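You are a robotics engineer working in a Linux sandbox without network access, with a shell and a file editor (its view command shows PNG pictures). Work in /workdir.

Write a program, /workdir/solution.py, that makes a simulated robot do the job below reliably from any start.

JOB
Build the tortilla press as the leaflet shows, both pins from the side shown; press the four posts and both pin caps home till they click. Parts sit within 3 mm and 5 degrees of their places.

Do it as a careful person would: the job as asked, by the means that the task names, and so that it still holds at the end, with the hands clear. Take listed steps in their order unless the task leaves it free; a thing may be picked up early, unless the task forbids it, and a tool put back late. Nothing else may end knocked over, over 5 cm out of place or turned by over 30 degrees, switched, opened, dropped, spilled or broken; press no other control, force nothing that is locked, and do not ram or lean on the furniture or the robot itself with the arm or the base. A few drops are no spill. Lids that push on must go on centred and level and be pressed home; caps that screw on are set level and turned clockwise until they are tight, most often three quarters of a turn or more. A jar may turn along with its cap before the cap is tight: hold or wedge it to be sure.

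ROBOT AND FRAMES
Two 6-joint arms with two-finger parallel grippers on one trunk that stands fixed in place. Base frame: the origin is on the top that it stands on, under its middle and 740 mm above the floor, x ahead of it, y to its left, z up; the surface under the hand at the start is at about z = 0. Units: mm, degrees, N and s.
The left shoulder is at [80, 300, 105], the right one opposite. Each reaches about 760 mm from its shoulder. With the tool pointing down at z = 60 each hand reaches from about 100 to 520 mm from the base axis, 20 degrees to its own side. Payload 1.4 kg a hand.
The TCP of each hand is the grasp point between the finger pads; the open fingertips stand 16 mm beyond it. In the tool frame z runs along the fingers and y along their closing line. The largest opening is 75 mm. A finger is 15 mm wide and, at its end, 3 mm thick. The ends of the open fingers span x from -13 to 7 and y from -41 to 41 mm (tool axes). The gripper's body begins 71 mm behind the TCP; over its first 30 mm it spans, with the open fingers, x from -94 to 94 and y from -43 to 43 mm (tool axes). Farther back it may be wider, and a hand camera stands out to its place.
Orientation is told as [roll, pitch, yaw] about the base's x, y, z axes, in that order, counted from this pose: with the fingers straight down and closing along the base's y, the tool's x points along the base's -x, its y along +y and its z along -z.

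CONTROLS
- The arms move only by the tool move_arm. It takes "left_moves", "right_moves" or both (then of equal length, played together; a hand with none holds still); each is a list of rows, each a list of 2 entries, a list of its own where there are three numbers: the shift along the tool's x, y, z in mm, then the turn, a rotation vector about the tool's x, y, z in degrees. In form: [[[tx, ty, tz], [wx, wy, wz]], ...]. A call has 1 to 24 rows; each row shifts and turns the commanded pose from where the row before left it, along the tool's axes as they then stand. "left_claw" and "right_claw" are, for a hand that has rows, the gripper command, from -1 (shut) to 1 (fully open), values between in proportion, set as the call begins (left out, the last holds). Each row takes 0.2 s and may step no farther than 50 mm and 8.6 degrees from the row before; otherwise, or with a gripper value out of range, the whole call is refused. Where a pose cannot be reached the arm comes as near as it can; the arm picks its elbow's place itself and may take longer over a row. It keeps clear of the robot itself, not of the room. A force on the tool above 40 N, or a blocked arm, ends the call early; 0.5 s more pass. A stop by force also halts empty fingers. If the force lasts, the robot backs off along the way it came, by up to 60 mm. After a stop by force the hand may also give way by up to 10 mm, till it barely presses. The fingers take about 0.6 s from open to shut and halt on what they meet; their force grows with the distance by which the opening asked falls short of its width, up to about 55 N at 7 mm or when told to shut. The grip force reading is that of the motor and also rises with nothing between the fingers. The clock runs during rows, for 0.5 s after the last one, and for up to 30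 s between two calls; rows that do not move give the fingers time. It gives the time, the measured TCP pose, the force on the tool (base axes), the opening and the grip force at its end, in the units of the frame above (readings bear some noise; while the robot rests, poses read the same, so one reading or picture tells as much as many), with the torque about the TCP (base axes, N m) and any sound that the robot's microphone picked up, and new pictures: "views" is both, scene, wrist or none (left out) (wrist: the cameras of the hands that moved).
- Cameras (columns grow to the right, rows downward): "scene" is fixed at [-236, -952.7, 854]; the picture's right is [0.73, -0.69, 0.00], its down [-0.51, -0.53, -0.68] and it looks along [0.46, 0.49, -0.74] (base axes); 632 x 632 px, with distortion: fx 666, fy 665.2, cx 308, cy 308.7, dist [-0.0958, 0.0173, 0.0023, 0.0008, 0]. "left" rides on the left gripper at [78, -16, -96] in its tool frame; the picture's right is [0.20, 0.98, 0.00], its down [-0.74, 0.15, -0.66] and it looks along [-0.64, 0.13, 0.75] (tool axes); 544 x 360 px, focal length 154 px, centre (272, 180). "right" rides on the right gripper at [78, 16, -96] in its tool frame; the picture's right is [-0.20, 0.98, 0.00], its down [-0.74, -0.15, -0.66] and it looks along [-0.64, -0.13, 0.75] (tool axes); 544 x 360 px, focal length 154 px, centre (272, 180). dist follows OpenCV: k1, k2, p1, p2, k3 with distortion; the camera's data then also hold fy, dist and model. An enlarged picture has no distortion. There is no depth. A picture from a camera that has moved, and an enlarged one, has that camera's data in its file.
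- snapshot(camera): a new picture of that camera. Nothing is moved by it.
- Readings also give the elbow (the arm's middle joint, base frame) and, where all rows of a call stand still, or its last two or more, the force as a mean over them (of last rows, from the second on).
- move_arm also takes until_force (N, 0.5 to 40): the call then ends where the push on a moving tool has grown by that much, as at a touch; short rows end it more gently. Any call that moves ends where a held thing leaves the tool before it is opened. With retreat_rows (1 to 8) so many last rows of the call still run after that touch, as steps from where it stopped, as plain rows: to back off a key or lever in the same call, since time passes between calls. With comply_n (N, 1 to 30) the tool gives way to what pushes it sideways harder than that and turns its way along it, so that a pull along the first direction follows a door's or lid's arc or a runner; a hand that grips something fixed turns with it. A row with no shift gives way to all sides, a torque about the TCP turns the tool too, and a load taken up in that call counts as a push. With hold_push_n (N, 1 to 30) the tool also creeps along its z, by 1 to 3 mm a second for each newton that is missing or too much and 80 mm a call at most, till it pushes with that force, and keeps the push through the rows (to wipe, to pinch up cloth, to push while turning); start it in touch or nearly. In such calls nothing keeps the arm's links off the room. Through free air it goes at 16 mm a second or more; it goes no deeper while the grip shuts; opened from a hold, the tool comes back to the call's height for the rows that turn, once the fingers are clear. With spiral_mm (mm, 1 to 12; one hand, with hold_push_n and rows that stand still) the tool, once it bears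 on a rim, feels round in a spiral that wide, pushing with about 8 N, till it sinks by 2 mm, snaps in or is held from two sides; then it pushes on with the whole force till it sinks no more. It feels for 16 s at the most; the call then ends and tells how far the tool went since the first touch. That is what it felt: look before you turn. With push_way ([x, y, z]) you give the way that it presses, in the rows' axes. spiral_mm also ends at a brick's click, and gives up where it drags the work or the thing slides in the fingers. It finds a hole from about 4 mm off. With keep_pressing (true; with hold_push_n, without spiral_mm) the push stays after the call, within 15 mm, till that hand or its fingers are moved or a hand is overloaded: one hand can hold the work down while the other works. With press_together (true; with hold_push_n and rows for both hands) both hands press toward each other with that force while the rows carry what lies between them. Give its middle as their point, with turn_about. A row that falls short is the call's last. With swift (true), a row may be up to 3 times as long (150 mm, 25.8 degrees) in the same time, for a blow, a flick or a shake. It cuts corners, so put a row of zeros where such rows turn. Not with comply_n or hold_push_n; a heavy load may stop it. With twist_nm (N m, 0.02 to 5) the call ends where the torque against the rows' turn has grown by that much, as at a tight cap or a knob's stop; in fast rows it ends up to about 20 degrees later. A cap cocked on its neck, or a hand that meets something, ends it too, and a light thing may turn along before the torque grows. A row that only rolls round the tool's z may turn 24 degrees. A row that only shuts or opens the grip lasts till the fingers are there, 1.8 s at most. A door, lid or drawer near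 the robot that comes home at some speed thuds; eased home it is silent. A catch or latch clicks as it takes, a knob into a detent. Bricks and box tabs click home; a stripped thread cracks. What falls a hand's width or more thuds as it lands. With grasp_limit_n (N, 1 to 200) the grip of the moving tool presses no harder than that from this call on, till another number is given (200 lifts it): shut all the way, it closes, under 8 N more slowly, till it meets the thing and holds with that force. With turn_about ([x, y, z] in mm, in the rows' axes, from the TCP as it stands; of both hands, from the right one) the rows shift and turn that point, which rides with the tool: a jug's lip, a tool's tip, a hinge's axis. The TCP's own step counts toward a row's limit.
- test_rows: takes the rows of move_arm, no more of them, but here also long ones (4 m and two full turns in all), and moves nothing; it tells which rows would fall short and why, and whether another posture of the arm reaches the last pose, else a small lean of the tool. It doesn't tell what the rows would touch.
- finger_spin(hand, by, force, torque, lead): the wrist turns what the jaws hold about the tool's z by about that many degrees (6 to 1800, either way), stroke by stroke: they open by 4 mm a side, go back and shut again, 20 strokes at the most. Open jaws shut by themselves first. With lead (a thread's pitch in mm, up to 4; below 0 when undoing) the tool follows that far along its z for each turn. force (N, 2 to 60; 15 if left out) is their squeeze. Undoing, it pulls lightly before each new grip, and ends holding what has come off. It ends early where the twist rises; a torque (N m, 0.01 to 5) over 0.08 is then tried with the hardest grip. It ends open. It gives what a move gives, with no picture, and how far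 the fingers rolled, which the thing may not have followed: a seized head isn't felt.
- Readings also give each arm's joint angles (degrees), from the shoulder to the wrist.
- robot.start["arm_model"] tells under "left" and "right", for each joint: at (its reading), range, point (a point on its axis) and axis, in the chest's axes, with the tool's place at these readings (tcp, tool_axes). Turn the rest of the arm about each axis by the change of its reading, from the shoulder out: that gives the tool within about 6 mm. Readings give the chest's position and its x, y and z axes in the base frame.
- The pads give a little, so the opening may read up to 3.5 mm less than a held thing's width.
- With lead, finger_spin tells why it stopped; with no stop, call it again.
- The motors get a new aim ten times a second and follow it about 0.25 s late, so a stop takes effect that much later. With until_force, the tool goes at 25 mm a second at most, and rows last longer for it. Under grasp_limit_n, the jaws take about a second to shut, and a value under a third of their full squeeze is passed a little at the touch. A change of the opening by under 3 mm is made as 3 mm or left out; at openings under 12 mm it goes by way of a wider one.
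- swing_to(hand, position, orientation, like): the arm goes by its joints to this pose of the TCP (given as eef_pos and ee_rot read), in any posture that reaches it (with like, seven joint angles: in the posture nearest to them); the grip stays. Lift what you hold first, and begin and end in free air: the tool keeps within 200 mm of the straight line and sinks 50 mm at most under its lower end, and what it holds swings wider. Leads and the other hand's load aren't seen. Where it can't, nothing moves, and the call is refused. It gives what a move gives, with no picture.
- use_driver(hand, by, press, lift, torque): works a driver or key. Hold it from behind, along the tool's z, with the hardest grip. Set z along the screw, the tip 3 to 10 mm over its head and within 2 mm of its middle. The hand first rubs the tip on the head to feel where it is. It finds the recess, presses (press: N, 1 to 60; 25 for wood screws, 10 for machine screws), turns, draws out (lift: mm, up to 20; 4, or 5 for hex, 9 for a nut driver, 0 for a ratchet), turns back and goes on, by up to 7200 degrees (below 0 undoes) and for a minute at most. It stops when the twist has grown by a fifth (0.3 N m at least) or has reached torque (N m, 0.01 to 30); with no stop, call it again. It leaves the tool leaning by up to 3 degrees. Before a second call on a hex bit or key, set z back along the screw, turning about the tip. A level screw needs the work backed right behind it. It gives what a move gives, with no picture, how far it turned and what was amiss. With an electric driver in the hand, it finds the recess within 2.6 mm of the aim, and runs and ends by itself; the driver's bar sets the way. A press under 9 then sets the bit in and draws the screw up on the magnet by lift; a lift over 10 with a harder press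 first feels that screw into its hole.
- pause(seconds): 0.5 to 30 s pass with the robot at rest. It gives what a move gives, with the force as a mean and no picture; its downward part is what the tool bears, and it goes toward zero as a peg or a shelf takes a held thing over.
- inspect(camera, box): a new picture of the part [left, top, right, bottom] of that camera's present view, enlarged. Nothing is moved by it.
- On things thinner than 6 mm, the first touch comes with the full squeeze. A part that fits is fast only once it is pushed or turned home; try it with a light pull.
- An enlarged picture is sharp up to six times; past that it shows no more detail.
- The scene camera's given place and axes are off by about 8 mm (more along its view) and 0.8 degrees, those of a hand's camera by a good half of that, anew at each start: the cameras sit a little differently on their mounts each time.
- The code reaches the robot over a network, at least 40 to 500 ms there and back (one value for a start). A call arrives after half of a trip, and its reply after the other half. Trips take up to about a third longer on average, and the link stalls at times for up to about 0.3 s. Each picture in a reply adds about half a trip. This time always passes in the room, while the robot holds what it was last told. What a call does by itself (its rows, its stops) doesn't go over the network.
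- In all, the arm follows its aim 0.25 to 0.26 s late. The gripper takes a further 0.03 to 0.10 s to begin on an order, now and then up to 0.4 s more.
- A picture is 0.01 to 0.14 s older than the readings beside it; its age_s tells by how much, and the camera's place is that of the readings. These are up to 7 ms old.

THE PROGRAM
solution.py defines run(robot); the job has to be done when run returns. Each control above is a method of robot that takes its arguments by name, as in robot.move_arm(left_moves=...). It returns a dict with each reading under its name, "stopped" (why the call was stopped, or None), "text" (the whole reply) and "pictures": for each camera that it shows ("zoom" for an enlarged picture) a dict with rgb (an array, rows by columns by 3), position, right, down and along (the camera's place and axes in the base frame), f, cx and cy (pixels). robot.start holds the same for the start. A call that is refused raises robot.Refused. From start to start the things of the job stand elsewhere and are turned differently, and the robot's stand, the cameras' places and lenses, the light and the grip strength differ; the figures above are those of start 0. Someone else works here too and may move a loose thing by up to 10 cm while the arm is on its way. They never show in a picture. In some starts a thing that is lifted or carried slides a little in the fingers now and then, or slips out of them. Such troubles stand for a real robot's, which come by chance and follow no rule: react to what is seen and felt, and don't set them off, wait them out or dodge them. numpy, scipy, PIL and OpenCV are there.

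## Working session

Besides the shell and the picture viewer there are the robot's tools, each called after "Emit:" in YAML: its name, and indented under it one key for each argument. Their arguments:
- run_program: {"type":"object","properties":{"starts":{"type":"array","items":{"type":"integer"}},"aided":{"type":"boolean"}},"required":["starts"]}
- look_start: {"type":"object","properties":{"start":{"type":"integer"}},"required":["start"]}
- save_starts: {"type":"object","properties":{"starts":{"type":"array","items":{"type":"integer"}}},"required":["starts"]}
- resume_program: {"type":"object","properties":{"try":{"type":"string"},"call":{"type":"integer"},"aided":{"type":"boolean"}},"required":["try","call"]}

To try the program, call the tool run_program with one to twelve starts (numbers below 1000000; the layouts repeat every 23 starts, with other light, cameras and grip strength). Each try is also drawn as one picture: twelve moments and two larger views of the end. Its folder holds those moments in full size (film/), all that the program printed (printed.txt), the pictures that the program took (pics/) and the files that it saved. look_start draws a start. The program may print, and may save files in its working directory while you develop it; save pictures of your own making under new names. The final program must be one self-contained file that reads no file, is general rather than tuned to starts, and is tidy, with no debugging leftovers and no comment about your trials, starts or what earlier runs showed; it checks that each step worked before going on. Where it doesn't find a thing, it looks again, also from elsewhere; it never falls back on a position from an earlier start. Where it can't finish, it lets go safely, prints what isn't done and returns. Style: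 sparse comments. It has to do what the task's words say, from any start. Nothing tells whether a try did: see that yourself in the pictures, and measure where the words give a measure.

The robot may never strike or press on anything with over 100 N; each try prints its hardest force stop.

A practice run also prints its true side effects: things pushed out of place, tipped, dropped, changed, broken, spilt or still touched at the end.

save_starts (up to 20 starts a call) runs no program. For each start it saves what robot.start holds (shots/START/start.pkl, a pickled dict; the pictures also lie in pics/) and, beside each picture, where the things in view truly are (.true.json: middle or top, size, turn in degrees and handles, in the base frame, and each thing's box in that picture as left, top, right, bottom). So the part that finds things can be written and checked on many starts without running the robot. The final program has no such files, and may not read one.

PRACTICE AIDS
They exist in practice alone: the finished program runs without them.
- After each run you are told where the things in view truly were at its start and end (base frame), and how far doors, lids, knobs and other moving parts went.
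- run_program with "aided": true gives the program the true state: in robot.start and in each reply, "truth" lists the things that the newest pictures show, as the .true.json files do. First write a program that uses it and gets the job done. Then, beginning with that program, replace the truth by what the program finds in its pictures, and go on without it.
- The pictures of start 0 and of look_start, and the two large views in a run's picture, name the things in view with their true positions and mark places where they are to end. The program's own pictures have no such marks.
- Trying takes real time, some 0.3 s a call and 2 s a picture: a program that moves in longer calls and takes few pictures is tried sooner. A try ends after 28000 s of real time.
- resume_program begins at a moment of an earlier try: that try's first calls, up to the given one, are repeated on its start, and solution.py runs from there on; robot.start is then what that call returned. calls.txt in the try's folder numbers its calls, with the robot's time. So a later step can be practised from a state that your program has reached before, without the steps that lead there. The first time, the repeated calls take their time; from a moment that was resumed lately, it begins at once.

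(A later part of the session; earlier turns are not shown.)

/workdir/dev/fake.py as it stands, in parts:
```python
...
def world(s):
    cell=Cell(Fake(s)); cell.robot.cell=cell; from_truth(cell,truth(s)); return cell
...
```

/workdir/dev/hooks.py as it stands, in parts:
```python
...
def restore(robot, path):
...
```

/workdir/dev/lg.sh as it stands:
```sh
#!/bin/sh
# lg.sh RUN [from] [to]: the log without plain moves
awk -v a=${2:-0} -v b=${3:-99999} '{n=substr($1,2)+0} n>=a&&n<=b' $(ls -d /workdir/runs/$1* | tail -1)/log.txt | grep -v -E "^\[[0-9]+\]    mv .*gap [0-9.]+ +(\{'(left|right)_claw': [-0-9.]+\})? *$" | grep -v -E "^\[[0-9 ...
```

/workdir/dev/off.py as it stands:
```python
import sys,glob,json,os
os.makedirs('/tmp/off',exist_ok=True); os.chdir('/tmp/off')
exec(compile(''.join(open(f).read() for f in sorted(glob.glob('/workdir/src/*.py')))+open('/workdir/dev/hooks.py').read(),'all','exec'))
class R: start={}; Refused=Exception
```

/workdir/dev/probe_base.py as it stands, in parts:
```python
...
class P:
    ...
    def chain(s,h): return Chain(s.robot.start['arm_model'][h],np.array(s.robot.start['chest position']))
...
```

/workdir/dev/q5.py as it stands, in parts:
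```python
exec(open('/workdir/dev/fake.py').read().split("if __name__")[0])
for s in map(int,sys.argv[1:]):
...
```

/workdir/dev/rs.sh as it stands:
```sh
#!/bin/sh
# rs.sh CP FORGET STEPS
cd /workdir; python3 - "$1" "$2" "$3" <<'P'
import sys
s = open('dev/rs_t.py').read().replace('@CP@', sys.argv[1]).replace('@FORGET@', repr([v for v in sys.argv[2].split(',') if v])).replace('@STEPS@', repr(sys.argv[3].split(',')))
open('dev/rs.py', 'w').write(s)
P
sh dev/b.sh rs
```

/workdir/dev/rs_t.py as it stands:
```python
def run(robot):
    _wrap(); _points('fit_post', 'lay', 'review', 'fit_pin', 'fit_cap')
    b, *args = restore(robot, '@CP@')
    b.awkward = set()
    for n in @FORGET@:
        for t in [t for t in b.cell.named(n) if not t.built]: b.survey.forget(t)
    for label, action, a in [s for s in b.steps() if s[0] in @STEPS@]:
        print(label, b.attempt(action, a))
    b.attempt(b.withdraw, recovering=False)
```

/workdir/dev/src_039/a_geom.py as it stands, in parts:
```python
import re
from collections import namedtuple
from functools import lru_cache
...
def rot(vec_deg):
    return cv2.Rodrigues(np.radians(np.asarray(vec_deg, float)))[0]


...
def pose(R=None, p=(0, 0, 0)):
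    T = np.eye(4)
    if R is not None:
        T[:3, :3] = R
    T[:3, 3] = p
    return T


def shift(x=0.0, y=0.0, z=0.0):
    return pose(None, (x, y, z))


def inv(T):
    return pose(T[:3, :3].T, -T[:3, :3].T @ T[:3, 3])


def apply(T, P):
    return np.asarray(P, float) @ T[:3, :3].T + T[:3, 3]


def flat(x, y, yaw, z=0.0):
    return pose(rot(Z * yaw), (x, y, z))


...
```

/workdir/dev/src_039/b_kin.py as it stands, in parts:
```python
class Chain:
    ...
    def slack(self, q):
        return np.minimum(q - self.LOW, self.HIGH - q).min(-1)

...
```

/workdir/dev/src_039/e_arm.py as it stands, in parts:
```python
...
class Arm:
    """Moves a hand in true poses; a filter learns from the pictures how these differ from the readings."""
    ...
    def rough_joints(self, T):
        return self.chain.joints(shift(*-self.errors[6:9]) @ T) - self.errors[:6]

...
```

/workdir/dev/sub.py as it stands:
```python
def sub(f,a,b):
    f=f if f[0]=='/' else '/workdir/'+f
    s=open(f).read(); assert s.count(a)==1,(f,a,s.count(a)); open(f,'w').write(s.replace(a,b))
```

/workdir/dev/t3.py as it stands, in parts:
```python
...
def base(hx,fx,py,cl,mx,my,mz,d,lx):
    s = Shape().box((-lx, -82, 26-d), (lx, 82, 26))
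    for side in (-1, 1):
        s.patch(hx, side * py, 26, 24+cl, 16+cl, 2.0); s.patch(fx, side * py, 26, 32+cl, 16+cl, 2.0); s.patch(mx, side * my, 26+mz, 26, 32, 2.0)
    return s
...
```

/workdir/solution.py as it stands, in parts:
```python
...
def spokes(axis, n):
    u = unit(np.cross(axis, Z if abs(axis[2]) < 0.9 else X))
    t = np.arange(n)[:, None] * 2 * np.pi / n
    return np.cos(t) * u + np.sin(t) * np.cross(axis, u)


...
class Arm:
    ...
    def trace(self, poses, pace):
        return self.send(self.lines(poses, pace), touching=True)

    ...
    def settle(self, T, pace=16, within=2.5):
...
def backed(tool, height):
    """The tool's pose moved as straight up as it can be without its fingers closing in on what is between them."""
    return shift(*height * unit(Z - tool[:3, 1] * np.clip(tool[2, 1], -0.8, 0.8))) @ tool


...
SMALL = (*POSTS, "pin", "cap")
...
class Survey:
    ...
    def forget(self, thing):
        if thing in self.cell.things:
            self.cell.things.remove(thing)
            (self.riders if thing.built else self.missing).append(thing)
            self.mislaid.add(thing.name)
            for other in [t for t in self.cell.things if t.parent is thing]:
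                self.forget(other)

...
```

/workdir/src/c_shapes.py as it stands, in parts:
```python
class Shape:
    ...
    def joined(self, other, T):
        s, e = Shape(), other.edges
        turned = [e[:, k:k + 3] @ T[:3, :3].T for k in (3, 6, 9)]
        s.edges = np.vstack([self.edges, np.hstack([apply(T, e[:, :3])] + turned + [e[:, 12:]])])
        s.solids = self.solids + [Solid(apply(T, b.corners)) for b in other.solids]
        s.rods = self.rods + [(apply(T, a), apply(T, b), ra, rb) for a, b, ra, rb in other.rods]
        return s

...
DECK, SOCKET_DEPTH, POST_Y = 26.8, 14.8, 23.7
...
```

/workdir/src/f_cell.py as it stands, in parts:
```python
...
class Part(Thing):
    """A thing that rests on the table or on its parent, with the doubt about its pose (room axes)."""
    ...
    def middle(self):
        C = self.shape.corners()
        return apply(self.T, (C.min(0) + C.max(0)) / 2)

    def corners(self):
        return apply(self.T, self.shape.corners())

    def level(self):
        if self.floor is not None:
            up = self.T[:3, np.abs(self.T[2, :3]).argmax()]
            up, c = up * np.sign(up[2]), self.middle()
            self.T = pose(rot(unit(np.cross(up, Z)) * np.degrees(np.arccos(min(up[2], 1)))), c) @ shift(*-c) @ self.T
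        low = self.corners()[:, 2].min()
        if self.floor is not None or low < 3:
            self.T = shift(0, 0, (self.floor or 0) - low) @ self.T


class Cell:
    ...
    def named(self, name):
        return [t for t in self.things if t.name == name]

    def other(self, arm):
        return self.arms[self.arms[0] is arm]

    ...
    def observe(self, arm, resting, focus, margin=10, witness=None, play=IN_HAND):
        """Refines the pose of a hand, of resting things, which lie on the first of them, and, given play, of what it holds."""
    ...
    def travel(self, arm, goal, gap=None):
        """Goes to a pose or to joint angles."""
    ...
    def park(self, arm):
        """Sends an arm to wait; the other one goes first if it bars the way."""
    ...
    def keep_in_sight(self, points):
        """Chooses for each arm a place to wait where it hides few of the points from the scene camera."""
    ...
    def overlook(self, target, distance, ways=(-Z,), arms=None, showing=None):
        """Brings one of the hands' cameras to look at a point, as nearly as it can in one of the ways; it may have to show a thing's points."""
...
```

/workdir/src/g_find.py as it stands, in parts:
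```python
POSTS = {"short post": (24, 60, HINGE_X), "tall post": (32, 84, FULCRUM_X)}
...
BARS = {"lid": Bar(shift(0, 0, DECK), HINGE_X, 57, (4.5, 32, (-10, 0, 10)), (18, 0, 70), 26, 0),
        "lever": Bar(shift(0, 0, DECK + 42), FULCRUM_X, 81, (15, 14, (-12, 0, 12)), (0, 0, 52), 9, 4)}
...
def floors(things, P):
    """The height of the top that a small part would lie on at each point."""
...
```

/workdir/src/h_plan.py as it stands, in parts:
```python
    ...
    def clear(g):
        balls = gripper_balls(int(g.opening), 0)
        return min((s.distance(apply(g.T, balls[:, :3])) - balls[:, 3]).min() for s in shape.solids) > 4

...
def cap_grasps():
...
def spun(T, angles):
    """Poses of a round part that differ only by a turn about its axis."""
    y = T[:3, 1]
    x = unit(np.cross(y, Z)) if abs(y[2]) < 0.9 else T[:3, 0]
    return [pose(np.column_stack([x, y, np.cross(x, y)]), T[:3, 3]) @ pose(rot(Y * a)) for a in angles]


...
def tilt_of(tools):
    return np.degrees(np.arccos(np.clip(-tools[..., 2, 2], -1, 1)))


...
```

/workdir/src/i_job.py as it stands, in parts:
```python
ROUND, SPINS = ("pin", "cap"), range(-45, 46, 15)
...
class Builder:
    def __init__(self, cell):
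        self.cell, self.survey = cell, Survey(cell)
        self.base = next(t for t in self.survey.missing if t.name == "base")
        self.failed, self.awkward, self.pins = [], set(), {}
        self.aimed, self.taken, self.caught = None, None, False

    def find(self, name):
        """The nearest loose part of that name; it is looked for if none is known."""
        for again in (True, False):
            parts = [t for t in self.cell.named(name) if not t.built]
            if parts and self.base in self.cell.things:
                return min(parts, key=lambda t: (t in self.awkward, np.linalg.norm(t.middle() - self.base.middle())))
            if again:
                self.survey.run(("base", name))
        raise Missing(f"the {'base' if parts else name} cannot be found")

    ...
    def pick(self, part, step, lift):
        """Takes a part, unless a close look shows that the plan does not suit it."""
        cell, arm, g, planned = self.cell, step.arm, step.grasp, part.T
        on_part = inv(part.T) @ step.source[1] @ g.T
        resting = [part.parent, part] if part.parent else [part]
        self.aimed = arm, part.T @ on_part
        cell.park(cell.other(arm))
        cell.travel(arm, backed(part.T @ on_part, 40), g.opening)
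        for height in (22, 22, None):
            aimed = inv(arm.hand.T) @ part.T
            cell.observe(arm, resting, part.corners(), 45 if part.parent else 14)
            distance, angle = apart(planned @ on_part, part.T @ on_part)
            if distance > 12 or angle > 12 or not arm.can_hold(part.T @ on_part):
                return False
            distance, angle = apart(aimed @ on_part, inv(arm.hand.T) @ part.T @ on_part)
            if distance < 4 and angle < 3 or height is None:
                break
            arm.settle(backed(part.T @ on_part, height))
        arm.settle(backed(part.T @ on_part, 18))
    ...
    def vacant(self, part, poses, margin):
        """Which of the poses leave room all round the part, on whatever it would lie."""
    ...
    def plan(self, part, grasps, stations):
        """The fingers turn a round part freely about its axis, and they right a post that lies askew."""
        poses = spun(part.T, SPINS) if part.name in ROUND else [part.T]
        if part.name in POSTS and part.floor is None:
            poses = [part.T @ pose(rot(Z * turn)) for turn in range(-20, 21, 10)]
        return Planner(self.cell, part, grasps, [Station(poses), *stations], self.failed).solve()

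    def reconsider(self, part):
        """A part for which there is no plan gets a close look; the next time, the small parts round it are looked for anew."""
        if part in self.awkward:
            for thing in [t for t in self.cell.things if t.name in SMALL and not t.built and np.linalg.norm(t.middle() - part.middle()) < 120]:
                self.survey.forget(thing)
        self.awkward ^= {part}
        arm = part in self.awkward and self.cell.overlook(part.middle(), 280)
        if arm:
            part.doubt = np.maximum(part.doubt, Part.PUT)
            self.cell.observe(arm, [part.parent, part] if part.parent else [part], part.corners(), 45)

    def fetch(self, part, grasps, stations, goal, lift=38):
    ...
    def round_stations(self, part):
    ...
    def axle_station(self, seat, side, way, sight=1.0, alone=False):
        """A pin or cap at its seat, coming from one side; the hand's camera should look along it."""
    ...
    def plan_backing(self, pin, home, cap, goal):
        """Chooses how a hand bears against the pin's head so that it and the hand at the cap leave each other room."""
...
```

View /workdir/runs/045_start161/film.png

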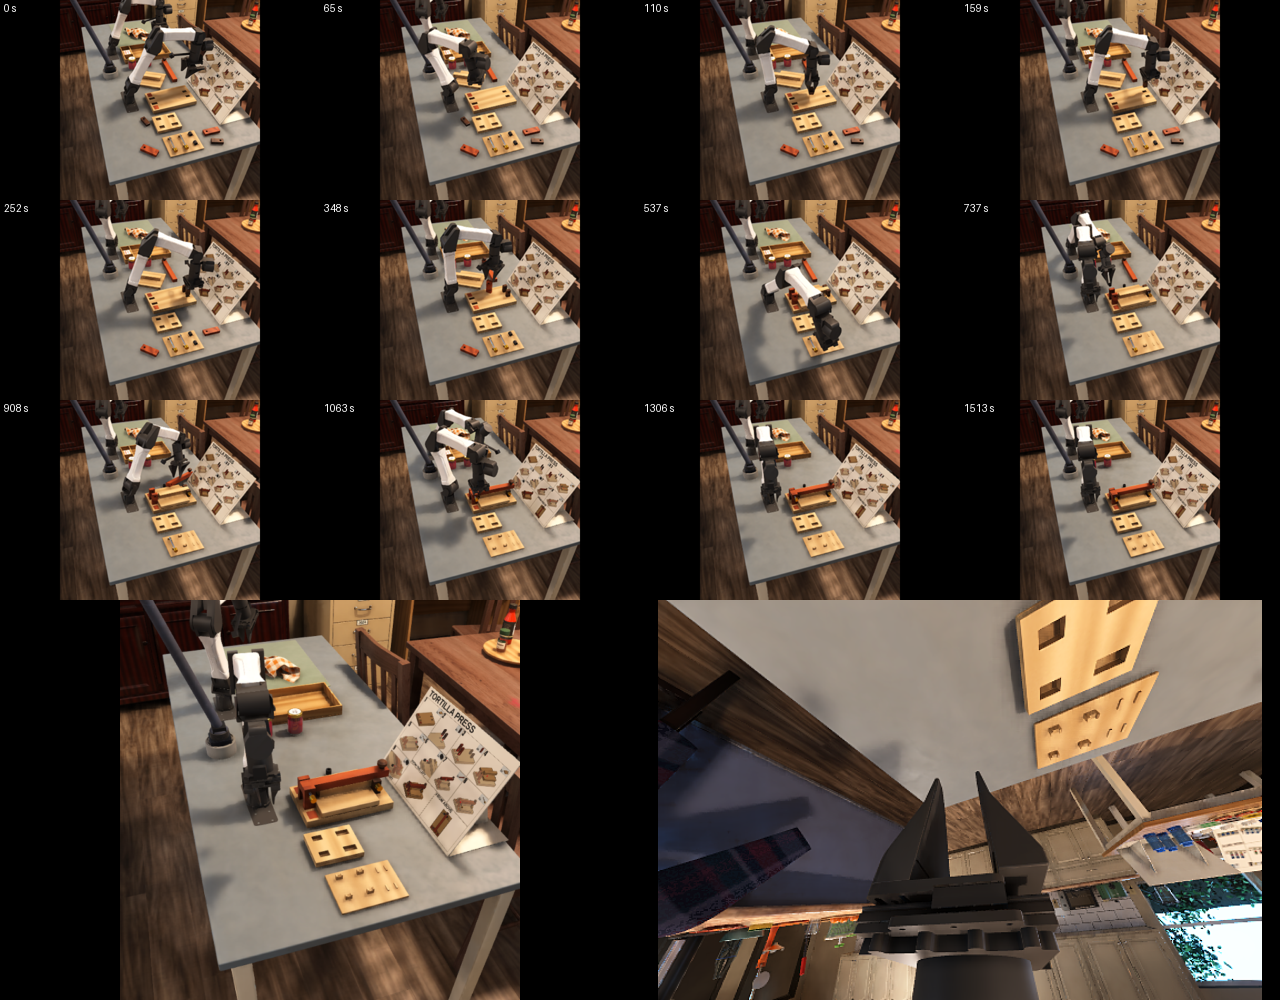

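```bash
cd /workdir; cat dev/u8.py; python3 dev/u8.py '045_start161/cp_1216_fit_cap.pkl' cap 2>&1 | tail -20; python3 dev/u8.py '045_start170/cp_0753_fit_pin.pkl' pin 2>&1 | tail -20; sh dev/lg.sh 045_start161 540 660 170 | grep -v "test" | head -50
```

```text
exec(open('/workdir/dev/off.py').read())
b=restore(R, sys.argv[1])[0]
Arm.can_hold=lambda s,T: True
name=sys.argv[2]
part=b.find(name); print(part.middle().round(1), part.T[:3,1].round(2))
grasps={'pin':pin_grasps}[name]()
P=Planner(b.cell, part, grasps, [Station(spun(part.T, SPINS))]*2)
n=len(grasps)
for k in range(2*n):
    for _ in range(7):
        if np.isfinite(P.costs[0][:,k].min()): P.check(0,k)
c=P.costs[0].min(0); print([(('l','r')[k//n], k%n, round(c[k],1)) for k in np.argsort(c)[:12]])
[ 308.9 -226.7    9. ] [-0. -0. -1.]
Traceback (most recent call last):
  File "/workdir/dev/u8.py", line 6, in <module>
    grasps={'pin':pin_grasps}[name]()
           ~~~~~~~~~~~~~~~~~~^^^^^^
KeyError: 'cap'
[ 333.9 -230.1    8.9] [-0.07 -1.   -0.  ]
[('l', np.int64(0), np.float64(inf)), ('l', np.int64(1), np.float64(inf)), ('l', np.int64(2), np.float64(inf)), ('l', np.int64(3), np.float64(inf)), ('l', np.int64(4), np.float64(inf)), ('l', np.int64(5), np.float64(inf)), ('l', np.int64(6), np.float64(inf)), ('l', np.int64(7), np.float64(inf)), ('l', np.int64(8), np.float64(inf)), ('l', np.int64(9), np.float64(inf)), ('l', np.int64(10), np.float64(inf)), ('l', np.int64(11), np.float64(inf))]
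[541] sight cap 0.88 0.76 1 [ 309. -227. 10.]
[541] sight cap 0.88 0.77 0 [ 309. -227. 9.]
[541] sight cap 0.82 0.84 0 [ 288. -283. 53.]
[541] sight cap 0.79 0.88 0 [ 288. -284. 53.]
[541] sight cap 0.70 0.82 0 [ 310. -225. 9.]
[541] sight cap 0.67 0.88 0 [ 309. -226. 9.]
[541] examined (1808, 1692) 7s []
[544] survey ['cap'] [ 309. -227. 10.] right
[545] obs r ['0.90 0.90 0.90 base'] base: [ 0. 1.3 -0.3 0.3 0.1 -0.1]
[546] sight cap 1.03 1.00 1 [ 307. -227. 9.]
[546] examined (360, 544) 2s [('cap', 307, -227)]
[548] FOUND [([295.0, -717.0, 18.0], None), ([307.0, -227.0, 9.0], np.float64(0.0))] TRUE [([298.0, -249.0, 80.0], -158, 91), ([289.0, -720.0, 17.0], -180, 90)]
[548] checkpoint fit_cap
[548] plan cap 12.9 0.9s | l w18/29 tilt -60>-60 to [ 388. -309. 64.]
[548] plan pin 7.2 0.1s | r w0/0 tilt -14>-14 to [ 393. -415. 59.]
[556] obs r ['0.95 0.95 0.95 cap'] cap: [ 0. -0.1 -0.7 -0. -0. 0. ]
[556] TROUBLE no hand can bring the cap to its place ['attempt:2387', 'g:2588', 'fit_cap:2316', 'fetch:2017', 'plan:2000', 'solve2:2481', 'solve:1809']
[567] examined (1808, 1692) 4s []
[567] FOUND [([295.0, -717.0, 18.0], None), ([307.0, -226.0, 9.0], np.float64(0.0))] TRUE [([298.0, -249.0, 80.0], -158, 91), ([289.0, -720.0, 17.0], -180, 90)]
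[567] checkpoint fit_cap
[567] plan cap 12.9 0.6s | l w18/29 tilt -60>-60 to [ 388. -309. 64.]
[567] plan pin 7.2 0.0s | r w0/0 tilt -14>-14 to [ 393. -415. 59.]
[591] plan cap 22.3 7.8s | r w18/29 tilt -30>0 to [ 210. -228. 22.] | l w18/29 tilt -45>-60 to [ 387. -309. 64.]
[594] obs r ['1.89 0.91 0.91 cap'] board: [ 1.8 0.2 -0.6 -0.1 -0. 0.5] cap: [ 1.9 0.4 -0.5 -0.2 -0. 0.2]
[603] obs r ['1.70 0.83 0.83 cap'] base: [-1. 0.1 -1.1 0.1 0.3 -0.2] cap: [-0.1 -0.1 1. 0.1 -0. 0.1]
[605] obs r ['1.76 0.81 0.81 cap'] base: [-0.5 -0.1 0.2 0. -0. -0.1] cap: [ 0.2 -0. -0.5 -0.1 -0. -0. ]
[610] plan cap 14.8 0.7s | l w18/29 tilt -45>-60 to [ 387. -309. 64.]
[618] obs l ['1.54 0.73 0.73 cap', '1.52 0.73 0.73 cap', '1.51 0.72 0.72 cap'] base: [-2.5 -2.3 4.1 -0.4 0. -0.2] cap: [-2. -2. 3.3 -0.3 0. -0.7]
[621] obs l ['1.56 0.73 0.73 cap', '1.57 0.74 0.74 cap', '1.52 0.74 0.74 cap'] base: [0.2 0.1 0.4 0. 0.2 0.1] cap: [-0.3 1.2 0.6 -0.1 0.2 0.1]
[630] obs lw ['1.62 0.79 0.84 cap'] base: [ 2.3 2. 1. -0. 0.2 0.3] cap: [-0.1 -0.2 -0.2 1.1 0.1 -0.1]
[630] cap [-4. 25.4 40. ] [ 1. -2.9 1.2] [ 0.6 -1.4 1.2] [ 295.57 -364.63]
[635] obs rw ['0.87 0.87 0.87 base'] base: [ 1.4 2. -1. 0.3 -0.1 -0.3]
[640] obs rw ['0.86 0.86 0.87 base'] base: [-0.8 -0.5 -0.1 0. 0. 0. ]
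[644] obs lw ['1.62 0.75 0.75 cap', '1.63 0.78 0.78 cap'] base: [-3.2 -0.4 -0.2 0.1 0.3 0.4] cap: [ 0. 0.1 0.4 -1.6 -0. 0.1]
[644] cap [ 4.3 16.6 1. ] [-3.9 8.4 -0.3] [ 3.8 -2.7 0.5] [ 293.75 -365.04]
[647] obs lw ['1.62 0.76 0.76 cap', '1.58 0.73 0.73 cap', '1.56 0.73 0.73 cap'] base: [-0.4 -0.2 0.4 -0. 0.1 -0.1] cap: [-0. -0.2 -0.1 0.3 0. 0. ]
[647] cap [ 1. 16.3 1. ] [-2.4 8.1 -0.4] [ 2.6 -0.9 0.4] [ 293.77 -365.13]
[649] press 2 (([-0.7, -0.6, 0.7, 0. , 0.3, -0.1]), ([-3. , 10.6, -0.3])) (([-0.1, -0.3, 0.9, -0.1, -0.2, -0.1]), ([-3.8, 1.1, -1.6]))
[650] press 6 (([-1.8, -0.9, 1.1, -0.2, -0.1, -0.1]), ([1.3, 1.1, 3. ])) (([ 0.1, 0.9, -0.6, -0.6, 0.1, -0. ]), ([ 3. , -4.6, -0.8]))
[651] press 10 (([-3.5, -0.9, 0.5, -0.2, -0.3, -0. ]), ([2.9, 0.4, 0.5])) (([ 1.1, 2.3, -0.4, -0.9, 0. , 0. ]), ([ 4.3, -9.6, 0.1]))
[652] press 14 (([-4.2, -0.6, 1. , -0.2, -0.5, -0. ]), ([2.5, 0.7, 3.4])) (([ 0.6, 2.8, 0.7, -1. , -0.2, -0.1]), ([-0.8, -9.6, -1.2]))
[653] mv l 4 t 772.3 [379.8, -317.1, 69.3] F [-2.4, 16.0, 2.0] gap 16.6 ['heard: snap']
[653] mv r 4 t 772.3 [384.9, -421.9, 59.9] F [1.4, -15.5, -0.8] gap 0.0 ['heard: snap']
[653] press 18 (([-6.1, -0.5, 0.9, 0.1, -0.6, 0. ]), ([-2.4, 16. , 2. ])) (([ 0.5, 4.8, 0.8, -1.4, -0. , -0.2]), ([ 1.4, -15.5, -0.8]))
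[655] span 25.371937236616688
[658] checkpoint review
```

```bash
cd /workdir; cat > dev/u11.py <<'E'
exec(open('/workdir/dev/off.py').read())
b=restore(R, sys.argv[1])[0]
Arm.can_hold=lambda s,T: True
name=sys.argv[2]
part=b.find(name); print(part.T[:3,3].round(1), part.T[:3,1].round(2))
for t in b.cell.things: print(t.name, t.middle().round(), t.T[:3,0].round(2), t.built)
arm=b.cell.arms[1]
grasps={'pin':pin_grasps,'cap':cap_grasps}[name]()
for k,g in enumerate(grasps):
    best=None
    for a,T in zip(SPINS,spun(part.T,SPINS)):
        tool=T@g.T
        room=np.min([b.cell.room(arm, shift(0,0,h)@tool, gap,[part]) for h,gap in ((0,g.opening),(20,g.opening),(40,g.opening),(0,g.width))],0)
        sl=arm.chain.slack(arm.rough_joints(tool))
        r=(round(min(room[:24].min(),room[24:].min()),2),round(room[:24].min(),2),round(room[24:].min(),2),a,round(sl),round(tilt_of(tool)))
        if sl>0 and (best is None or r>best): best=r
    if best and best[0]>-1: print(k,g.width,*best)
E
python3 dev/u11.py '045_start170/cp_0753_fit_pin.pkl' pin; ls runs/045_start170/obs/o07[45]*
```

```text
[ 336.5 -192.2    8.9] [-0.07 -1.   -0.  ]
base [349.  -5.  48.] [ 1.    0.02 -0.  ] False
rack [ 264. -190.   10.] [ 1.    0.02 -0.  ] False
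board [ 222. -358.   10.] [ 1.   -0.05  0.  ] False
leaflet [586. -53. 133.] [ 1.   -0.03 -0.  ] False
lever [359.  -6.  94.] [ 1.    0.03 -0.  ] True
jar [323. 400.  41.] [ 1. -0. -0.] False
jar [212. 400.  41.] [ 1.   -0.01  0.  ] False
pin [449.  -4.  57.] [ 1.    0.02 -0.  ] True
cap [ 274. -385.   17.] [ 1.   -0.05 -0.  ] False
cap [449.  37.  57.] [ 1.    0.03 -0.01] True
crate [354. 580.  20.] [ 1.    0.02 -0.  ] False
lid [363.  -6.  48.] [ 1.    0.03 -0.  ] True
pin [ 334. -230.    9.] [-1.    0.07  0.  ] False
runs/045_start170/obs/o0742_0.jpg
runs/045_start170/obs/o0753_s.jpg
```

```bash
cd /workdir; python3 dev/u11.py '045_start161/cp_1216_fit_cap.pkl' cap; sh dev/lg.sh 045_start161 1216 1340 250 | head -12; grep -c test runs/045_start161/log.txt; grep test runs/045_start161/log.txt | tail -5 | cut -c1-250
```

```text
[ 308.9 -226.7    9. ] [-0. -0. -1.]
base [ 296. -364.   48.] [ 1.    0.03 -0.  ] False
lid [ 308. -364.   47.] [ 1.    0.03 -0.  ] True
rack [ 212. -542.   10.] [ 1. -0.  0.] False
board [ 242. -692.   10.] [ 1.    0.01 -0.  ] False
crate [305. 218.  20.] [-1.    0.01  0.  ] False
leaflet [ 545. -431.  133.] [ 1.  0. -0.] False
jar [279.  48.  41.] [ 1.   -0.04  0.  ] False
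pin [ 192. -385.   81.] [1.   0.03 0.  ] True
pin [ 396. -363.   56.] [ 1.    0.03 -0.  ] True
cap [ 395. -320.   56.] [0.71 0.03 0.71] True
jar [167.  49.  41.] [ 1.  0. -0.] False
lever [ 307. -364.   93.] [ 1.    0.03 -0.  ] True
cap [ 309. -227.    9.] [-0.87 -0.5   0.  ] False
34 18 -0.33 2.31 -0.33 -45 18 25
71 18 -0.9 1.97 -0.9 45 26 30
72 18 -0.46 2.1 -0.46 45 28 25
[1216] sight cap 0.95 0.75 1 [ 309. -227. 9.]
[1216] examined (1808, 1692) 4s [('cap', 309, -227)]
[1216] FOUND [] TRUE [([389.0, -70.0, 25.0], -2, 0)]
[1216] checkpoint fit_cap
[1228] plan cap 10.6 4.5s | l w18/29 tilt -56>-56 to [ 191. -315. 88.]
[1322] plan pin 11.3 16.1s | r w0/0 tilt -10>-10 to [ 190. -421. 86.]
[1335] obs r ['0.95 0.95 0.95 cap'] cap: [ 1.8 0.2 -2.3 -0.1 -0. -0.1]
[1335] TROUBLE no hand can bring the cap to its place ['attempt:2387', 'g:2588', 'fit_cap:2316', 'fetch:2017', 'plan:2000', 'solve2:2481', 'solve:1809']
55
[2080]    test ('r', 1) 0 mm and 3.0 degrees; no clear posture reaches the last pose from here; it does with the tool turned by [11.0, 2.0, 10.0] degrees about the base axes)
[2211]    test ('r', 1) 0 mm and 3.0 degrees; no clear posture reaches the last pose from here; it does with the tool turned by [11.0, 2.0, 10.0] degrees about the base axes)
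[2212]    test ('r', 1) 0 mm and 3.0 degrees; no clear posture reaches the last pose from here; it does with the tool turned by [11.0, 2.0, 10.0] degrees about the base axes)
[2337]    test ('r', 1) 0 mm and 3.0 degrees; no clear posture reaches the last pose from here; it does with the tool turned by [11.0, 2.0, 10.0] degrees about the base axes)
[2338]    test ('r', 1) 0 mm and 3.0 degrees; no clear posture reaches the last pose from here; it does with the tool turned by [11.0, 2.0, 10.0] degrees about the base axes)
```

```bash
cd /workdir; cat dev/sub.py dev/off.py; cat dev/fake.py | head -80
```

```text
def sub(f,a,b):
    f=f if f[0]=='/' else '/workdir/'+f
    s=open(f).read(); assert s.count(a)==1,(f,a,s.count(a)); open(f,'w').write(s.replace(a,b))
import sys,glob,json,os
os.makedirs('/tmp/off',exist_ok=True); os.chdir('/tmp/off')
exec(compile(''.join(open(f).read() for f in sorted(glob.glob('/workdir/src/*.py')))+open('/workdir/dev/hooks.py').read(),'all','exec'))
class R: start={}; Refused=Exception
exec(open('/workdir/dev/off.py').read())
def truth(s):
    T=[];seen=set()
    for c in ['scene','left','right']:
        for t in json.load(open(f'/workdir/shots/{s}/pics/000_{c}.true.json'))['things']:
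            k=(t['name'],tuple(t['centre']))
            if k not in seen: seen.add(k); T.append(t)
    N={t['name']:t for t in T}
    if 'tortilla press leaflet' not in N: T.append(dict(name='tortilla press leaflet',centre=[602,N['press base']['centre'][1]-30,0],yaw=-90))
    if 'pin board' not in N:
        p=max([t for t in T if t['name']=='hinge pin'],key=lambda t:t['centre'][0]); T.append(dict(name='pin board',centre=[p['centre'][0]-.5,p['centre'][1]+4,0],yaw=p['yaw']-90))
    return T
class Fake:
    Refused=Exception
    def __init__(s,n):
        s.start=pickle.load(open(f'/workdir/shots/{n}/start.pkl','rb')); s.r=dict(s.start); s.r.update(text='heard: snap',stopped=None); s.n=0
        s.T={h:pose(Rotation.from_euler('xyz',s.r[h+'_ee_rot'],degrees=True).as_matrix()@DOWN,s.r[h+'_eef_pos']) for h in ('left','right')}
    def test_rows(s,**k):
        assert all(len(v)<=24 for v in k.values())
        return dict(text='every row is in reach')
    def move_arm(s,**k):
        s.n+=1
        for h in s.T:
            for t,w in k.get(h+'_moves',[]):
                assert np.linalg.norm(t)<=50 and np.linalg.norm(w)<=8.6,(t,w)
                s.T[h]=s.T[h]@pose(rot(w),t)
            if h+'_claw' in k: s.r[h+'_finger_gap']=max(37.5*(k[h+'_claw']+1),17.5*bool(s.cell.arms[h=='right'].held or 20<s.r[h+'_finger_gap']<50))
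            s.r[h+'_eef_pos']=s.T[h][:3,3].tolist(); s.r[h+'_ee_rot']=Rotation.from_matrix(s.T[h][:3,:3]@DOWN).as_euler('xyz',degrees=True).tolist()
        return dict(s.r)
def world(s):
    cell=Cell(Fake(s)); cell.robot.cell=cell; from_truth(cell,truth(s)); return cell
Cell.observe=lambda *a,**k: None
Cell.witness=lambda *a,**k: None
Builder.check_grip=lambda *a: None
solve=Planner.solve; PLANS=[]
def solve2(self):
    r=solve(self); PLANS.append((self.total,r)); return r
Planner.solve=solve2
def short(s):
    a,b=s.source[1]@s.grasp.T,s.target[1]@s.grasp.T
    return f"{s.arm.side[0]}{tilt_of(a)*np.sign(a[2,0]+1e-6):.0f}>{tilt_of(b)*np.sign(b[2,0]+1e-6):.0f}"
Builder.holds=staticmethod(lambda arm: True)
if __name__=='__main__':
  for s in map(int,sys.argv[1:]):
    cell=world(s); b=Builder(cell); b.base=cell.named('base')[0]; b.survey.run=lambda *a,**k: None; out=[]; t0=time.time(); S={}
    cell.keep_in_sight(apply(b.base.T, [(x, y, 50) for x in range(-130, 131, 20) for y in range(-100, 101, 25)]))
    def ideal(name,seat):
        for t in cell.arms: t.held=None
        p=b.find(name); p.T=b.base.T@seat; p.built=True; p.parent=b.base; p.floor=None
        if name=='pin': b.pins[seat[0,3]]=p
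    for n,(w,h,x) in POSTS.items():
        for side,p in zip((1,-1),cell.named(n)): cell.things.remove(p); b.base.shape=b.base.shape.joined(p.shape,shift(x,side*POST_Y,12))
    for name,bar in BARS.items():
      for n,f,i in [(name,b.lay,bar.seat),('pin',b.fit_pin,shift(bar.x,-55,bar.z)),('cap',b.fit_cap,shift(bar.x,41.7,bar.z)),('rev',b.review,None)]:
        PLANS.clear(); e=''
        try: f(name)
        except Missing: e='(unseen)'; b.pins.setdefault(bar.x,Part('pin',KINDS['pin'].shape,b.base.T@shift(bar.x,-55,bar.z),b.base))
        except IndexError: e='(unseen)'
        except Trouble as x:
            e='!!'+str(x)+'@'+','.join(str(fr.name) for fr in traceback.extract_tb(x.__traceback__)[-3:])
            if i is not None: ideal(n,i)
        B=PLANS.pop(0) if n=='cap' and PLANS else None
        if n!='rev' or e: out.append(n+' '+(f'{PLANS[0][0]:.0f} '+','.join(map(short,PLANS[0][1])) if PLANS else '')+(' b'+short(B[1][0]).split('>')[0] if n=='cap' and not e else '')+e)
    print(s,b.base.T[:2,3].round(),[int(q[0]) for q in cell.rests.values()],f'{time.time()-t0:.0f}s',' | '.join(out),flush=True)
```

```bash
cd /workdir; cat > dev/u12.py <<'E'
src=open('/workdir/dev/fake.py').read().split("if __name__")[0]; exec(src)
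kind=sys.argv[1]
for s in map(int,sys.argv[2:]):
    cell=world(s); b=Builder(cell); b.base=cell.named('base')[0]; b.survey.run=lambda *a,**k: None
    cell.keep_in_sight(apply(b.base.T, [(x, y, 50) for x in range(-130, 131, 20) for y in range(-100, 101, 25)]))
    rng=np.random.default_rng(s)
    def ideal(name,seat):
        p=b.find(name); p.T=b.base.T@seat; p.built=True; p.parent=b.base; p.floor=None
        if name=='pin': b.pins[seat[0,3]]=p
    for n,(w,h,x) in POSTS.items():
        for side,p in zip((1,-1),cell.named(n)): cell.things.remove(p); b.base.shape=b.base.shape.joined(p.shape,shift(x,side*POST_Y,12))
    bar=BARS['lid']; ideal('lid',bar.seat); ideal('pin',shift(bar.x,-55,bar.z))
    cap=b.find('cap'); home=cap.middle(); out=[]
    goal=b.axle_station(shift(bar.x,POST_Y+18,bar.z),1,25); goal.opening=25
    b.plan_backing(b.pins[bar.x],shift(bar.x,-POST_Y-15.6,bar.z),cap,goal)
    while len(out)<6:
        p=home+(apply(b.base.T,(0,140,0))-home)*rng.uniform()+rng.normal(size=3)*40; p[2]=0
        z=floors([t for t in cell.things if t is not cap],p[None])[0]
        R=dict(up=rot(-90*X),down=rot(90*X),lying=np.eye(3))[kind]
        cap.T=flat(*p[:2],rng.uniform(0,360),z+9)@pose(R); cap.parent=None; cap.floor=z
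        if not b.vacant(cap,cap.T[None],0.5)[0]: continue
        t0=time.time(); PLANS.clear()
        try: b.plan(cap,cap_grasps(),[*b.round_stations(cap),goal]); out.append(f'z{z:.0f} {PLANS[0][0]:.0f} '+','.join(map(short,PLANS[0][1])))
        except Trouble: out.append(f'z{z:.0f} NONE')
    print(s,' | '.join(out),flush=True)
E
python3 - <<'E'
exec(open('/workdir/dev/sub.py').read())
sub('src/i_job.py','''        poses = spun(part.T, SPINS) if part.name in ROUND else [part.T]
''','''        poses = spun(part.T, SPINS if abs(part.T[2, 1]) < 0.9 else range(0, 360, 20)) if part.name in ROUND else [part.T]
''')
E
(timeout 500 python3 dev/u12.py up 0 1 3 6 > /tmp/a.txt 2>&1 &  timeout 500 python3 dev/u12.py down 0 1 3 6 > /tmp/b.txt 2>&1; wait); cat /tmp/a.txt /tmp/b.txt
```

```text
0 z0 33 r30>-60,r0>0,l-50>-61 | z45 34 r30>-60,r0>0,l-50>-61 | z20 33 r40>-50,r0>0,l-50>-61 | z0 33 r-45>45,r0>0,l-50>-61 | z20 33 r30>-60,r0>0,l-50>-61 | z20 33 r30>-60,r0>0,l-50>-61
1 z45 21 r45>-45,l-40>-40 | z45 21 r40>-50,l-40>-40 | z0 27 r-40>50,l-40>-40 | z0 21 r30>-60,l-40>-40 | z45 21 r40>-50,l-40>-40 | z45 21 r40>-50,l-40>-40
3 z20 21 r40>-50,l-40>-40 | z0 21 r30>-60,l-40>-40 | z0 28 l30>-60,l0>0,l-40>-40 | z0 21 r30>-60,l-40>-40 | z27 NONE | z0 21 r25>-65,l-40>-40
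6 z0 34 r25>-65,r-5>-5,l-45>-60 | z8 33 r-45>45,r0>0,l-45>-60 | z0 58 r25>-65,r-5>-5,l-45>-60 | z20 33 r-50>40,r0>0,l-45>-60 | z45 25 r45>-45,l-60>-66 | z45 25 r45>-45,l-60>-66
0 z0 24 r30>-60,l-50>-61 | z45 25 r30>-60,l-50>-61 | z20 24 r-50>40,l-50>-61 | z0 25 r-45>45,l-50>-61 | z20 24 r30>-60,l-50>-61 | z20 24 r30>-60,l-50>-61
1 z45 11 l30>-60 | z45 11 l40>-50 | z0 34 r-40>50,r-15>15,l-40>-40 | z0 22 r30>-60,l-40>-40 | z45 21 r45>-45,l-40>-40 | z45 13 l-45>45
3 z20 12 l-45>45 | z0 27 l-40>50,l-40>-40 | z0 12 l-45>45 | z0 28 r30>-60,l0>0,l-40>-40 | z27 NONE | z0 27 l-40>50,l-40>-40
6 z0 26 r25>-65,l-60>-66 | z8 24 r-45>45,l-50>-61 | z0 50 r25>-65,l-60>-66 | z20 24 r-50>40,l-50>-61 | z45 23 r-55>35,l-50>-61 | z45 23 r-55>35,l-50>-61
```

```bash
cd /workdir; python3 - <<'E'
exec(open('/workdir/dev/sub.py').read())
sub('src/i_job.py','''    def reconsider(self, part):
        """A part for which there is no plan gets a close look; the next time, the small parts round it are looked for anew."""
        if part in self.awkward:
            for thing in [t for t in self.cell.things if t.name in SMALL and not t.built and np.linalg.norm(t.middle() - part.middle()) < 120]:
                self.survey.forget(thing)
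        self.awkward ^= {part}
        arm = part in self.awkward and self.cell.overlook(part.middle(), 280)
        if arm:
            part.doubt = np.maximum(part.doubt, Part.PUT)
            self.cell.observe(arm, [part.parent, part] if part.parent else [part], part.corners(), 45)
''','''    def shove(self, part):
        """Pushes a part that the fingers cannot get round to where it has more room."""
        cell, middle, C, choices = self.cell, part.middle(), part.corners(), []
        for way in spokes(Z, 36):
            behind = middle * (1, 1, 0) + (((C - middle) @ way).min() - 14) * way + (C[:, 2].min() + 21) * Z
            for length in (40, 80):
                moves = np.array([shift(*s * way) for s in range(0, length + 1, 10)])
                tools = moves @ pose(np.column_stack([way, np.cross(way, Z), -Z]), behind)
                gain = sum(self.vacant(part, moves[-2:-1] @ part.T, margin)[0] for margin in (4, 10, 18)) - length / 100
                for arm in cell.arms if self.vacant(part, moves @ part.T, -6).all() else ():
                    room = min(cell.room(arm, T, 0, [part]).min() for T in (backed(tools[0], 30), *tools))
                    if room > 0.3 and arm.chain.slack(arm.rough_joints(tools)).min() > 4:
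                        choices.append((gain + min(room, 1.5), arm, inv(part.T) @ tools[[0, -1]]))
        if choices:
            _, arm, ends = max(choices, key=lambda c: c[0])
            cell.park(cell.other(arm))
            cell.travel(arm, backed(part.T @ ends[0], 45), 0)
            cell.observe(arm, part.stack(), part.corners(), 45)
            arm.settle(backed(part.T @ ends[0], 25))
            arm.trace(part.T @ ends, 6)
            part.T = arm.hand.T @ inv(ends[0])

    def reconsider(self, part):
        """A part for which there is no plan gets, in turn, a close look, a new search round it, and a shove."""
        self.awkward[part] += 1
        turn, near = self.awkward[part] % 3, [t for t in self.cell.things if np.linalg.norm(t.middle() - part.middle()) < 120]
        arm = turn != 2 and self.cell.overlook(part.middle(), 280)
        if arm:
            part.doubt = np.maximum(part.doubt, Part.PUT)
            self.cell.observe(arm, part.stack(), part.corners(), 45)
        if turn == 0 and part.name in SMALL:
            self.shove(part)
        for thing in [t for t in near if turn != 1 and t.name in SMALL and not t.built]:
            self.survey.forget(thing)
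''')
sub('src/i_job.py','self.failed, self.awkward, self.pins = [], set(), {}','self.failed, self.awkward, self.pins = [], Counter(), {}')
sub('src/i_job.py','key=lambda t: (t in self.awkward, np','key=lambda t: (self.awkward[t], np')
sub('src/i_job.py','''        resting = [part.parent, part] if part.parent else [part]
''','')
sub('src/i_job.py','cell.observe(arm, resting, part.corners(), 45 if','cell.observe(arm, part.stack(), part.corners(), 45 if')
sub('src/a_geom.py','from collections import namedtuple','from collections import Counter, namedtuple')
sub('src/f_cell.py','''    def level(self):''','''    def stack(self):
        return [self.parent, self] if self.parent else [self]

    def level(self):''')
E
sed -i 's/b.awkward = set()/b.awkward = Counter()/' dev/rs_t.py
sh dev/rs.sh 045_start170/cp_0738_fit_pin.pkl "" "the lever's pin"; tail -8 solution.py | head -3
```

```text
    _wrap(); _points('fit_post', 'lay', 'review', 'fit_pin', 'fit_cap')
    b, *args = restore(robot, '045_start170/cp_0738_fit_pin.pkl')
    b.awkward = Counter()
```

Emit:
resume_program:
  try: "045_start170"
  call: 738
  aided: true

```text
start 170: the program ran to its end; ended at 1145 s after 234 calls; force stops 0; side effects: none; picture: runs/046_start170/film.png
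truly, at the start (base frame, mm): press base middle [343.0, -10.0, 14.0], turned -89.0 degrees; press lid middle [265.0, 243.0, 21.0], turned 6.0 degrees; press lever middle [436.0, 264.0, 25.0], turned 5.0 degrees; hinge pin middle [156.0, -362.0, 22.0], turned -4.0 degrees; hinge pin middle [211.0, -365.0, 22.0], turned -4.0 degrees; short post middle [446.0, -213.0, 8.0], turned -118.0 degrees; short post middle [122.0, -121.0, 8.0], turned 44.0 degrees; tall post middle [154.0, 17.0, 8.0], turned 124.0 degrees; tall post middle [410.0, -145.0, 42.0], turned 145.0 degrees; pin cap middle [266.0, -330.0, 17.0], turned 176.0 degrees; pin cap middle [262.0, -390.0, 17.0], turned 176.0 degrees; cactus jelly jar middle [320.0, 395.0, 41.0], turned -90.0 degrees; post rack middle [255.0, -195.0, 10.0], turned -90.0 degrees; cactus jelly jar middle [210.0, 395.0, 41.0], turned -90.0 degrees; pin board middle [211.0, -361.0, 11.0], turned -94.0 degrees; gift crate middle [347.0, 565.0, 20.0], turned -90.0 degrees
truly, at the end (base frame, mm): press base middle [343.0, -11.0, 14.0], turned -89.0 degrees; press lid middle [356.0, -11.0, 48.0], turned -89.0 degrees; press lever middle [353.0, -11.0, 94.0], turned -89.0 degrees; hinge pin middle [321.0, -230.0, 7.0], turned 165.0 degrees; short post middle [442.0, 14.0, 42.0], turned 91.0 degrees; tall post middle [238.0, 12.0, 54.0], turned 91.0 degrees; tall post middle [239.0, -36.0, 54.0], turned -89.0 degrees; pin cap middle [442.0, 31.0, 56.0], turned -179.0 degrees; pin cap middle [265.0, -391.0, 17.0], turned -8.0 degrees; pin board middle [211.0, -361.0, 11.0], turned -94.0 degrees; post rack middle [251.0, -193.0, 10.0], turned -92.0 degrees; cactus jelly jar middle [210.0, 395.0, 41.0], turned -90.0 degrees
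Trouble: no hand can bring the pin to its place.
Trouble: no hand can bring the pin to its place.
Trouble: no hand can bring the pin to its place.
Trouble: no hand can bring the pin to its place.
Trouble: no hand can bring the pin to its place.
Trouble: no hand can bring the pin to its place.
Trouble: no hand can bring the pin to its place.
Trouble: no hand can bring the pin to its place.
Trouble: no hand can bring the pin to its place.
Trouble: no hand can bring the pin to its place.
Trouble: no hand can bring the pin to its place.
Trouble: no hand can bring the pin to its place.
the lever's pin False
```

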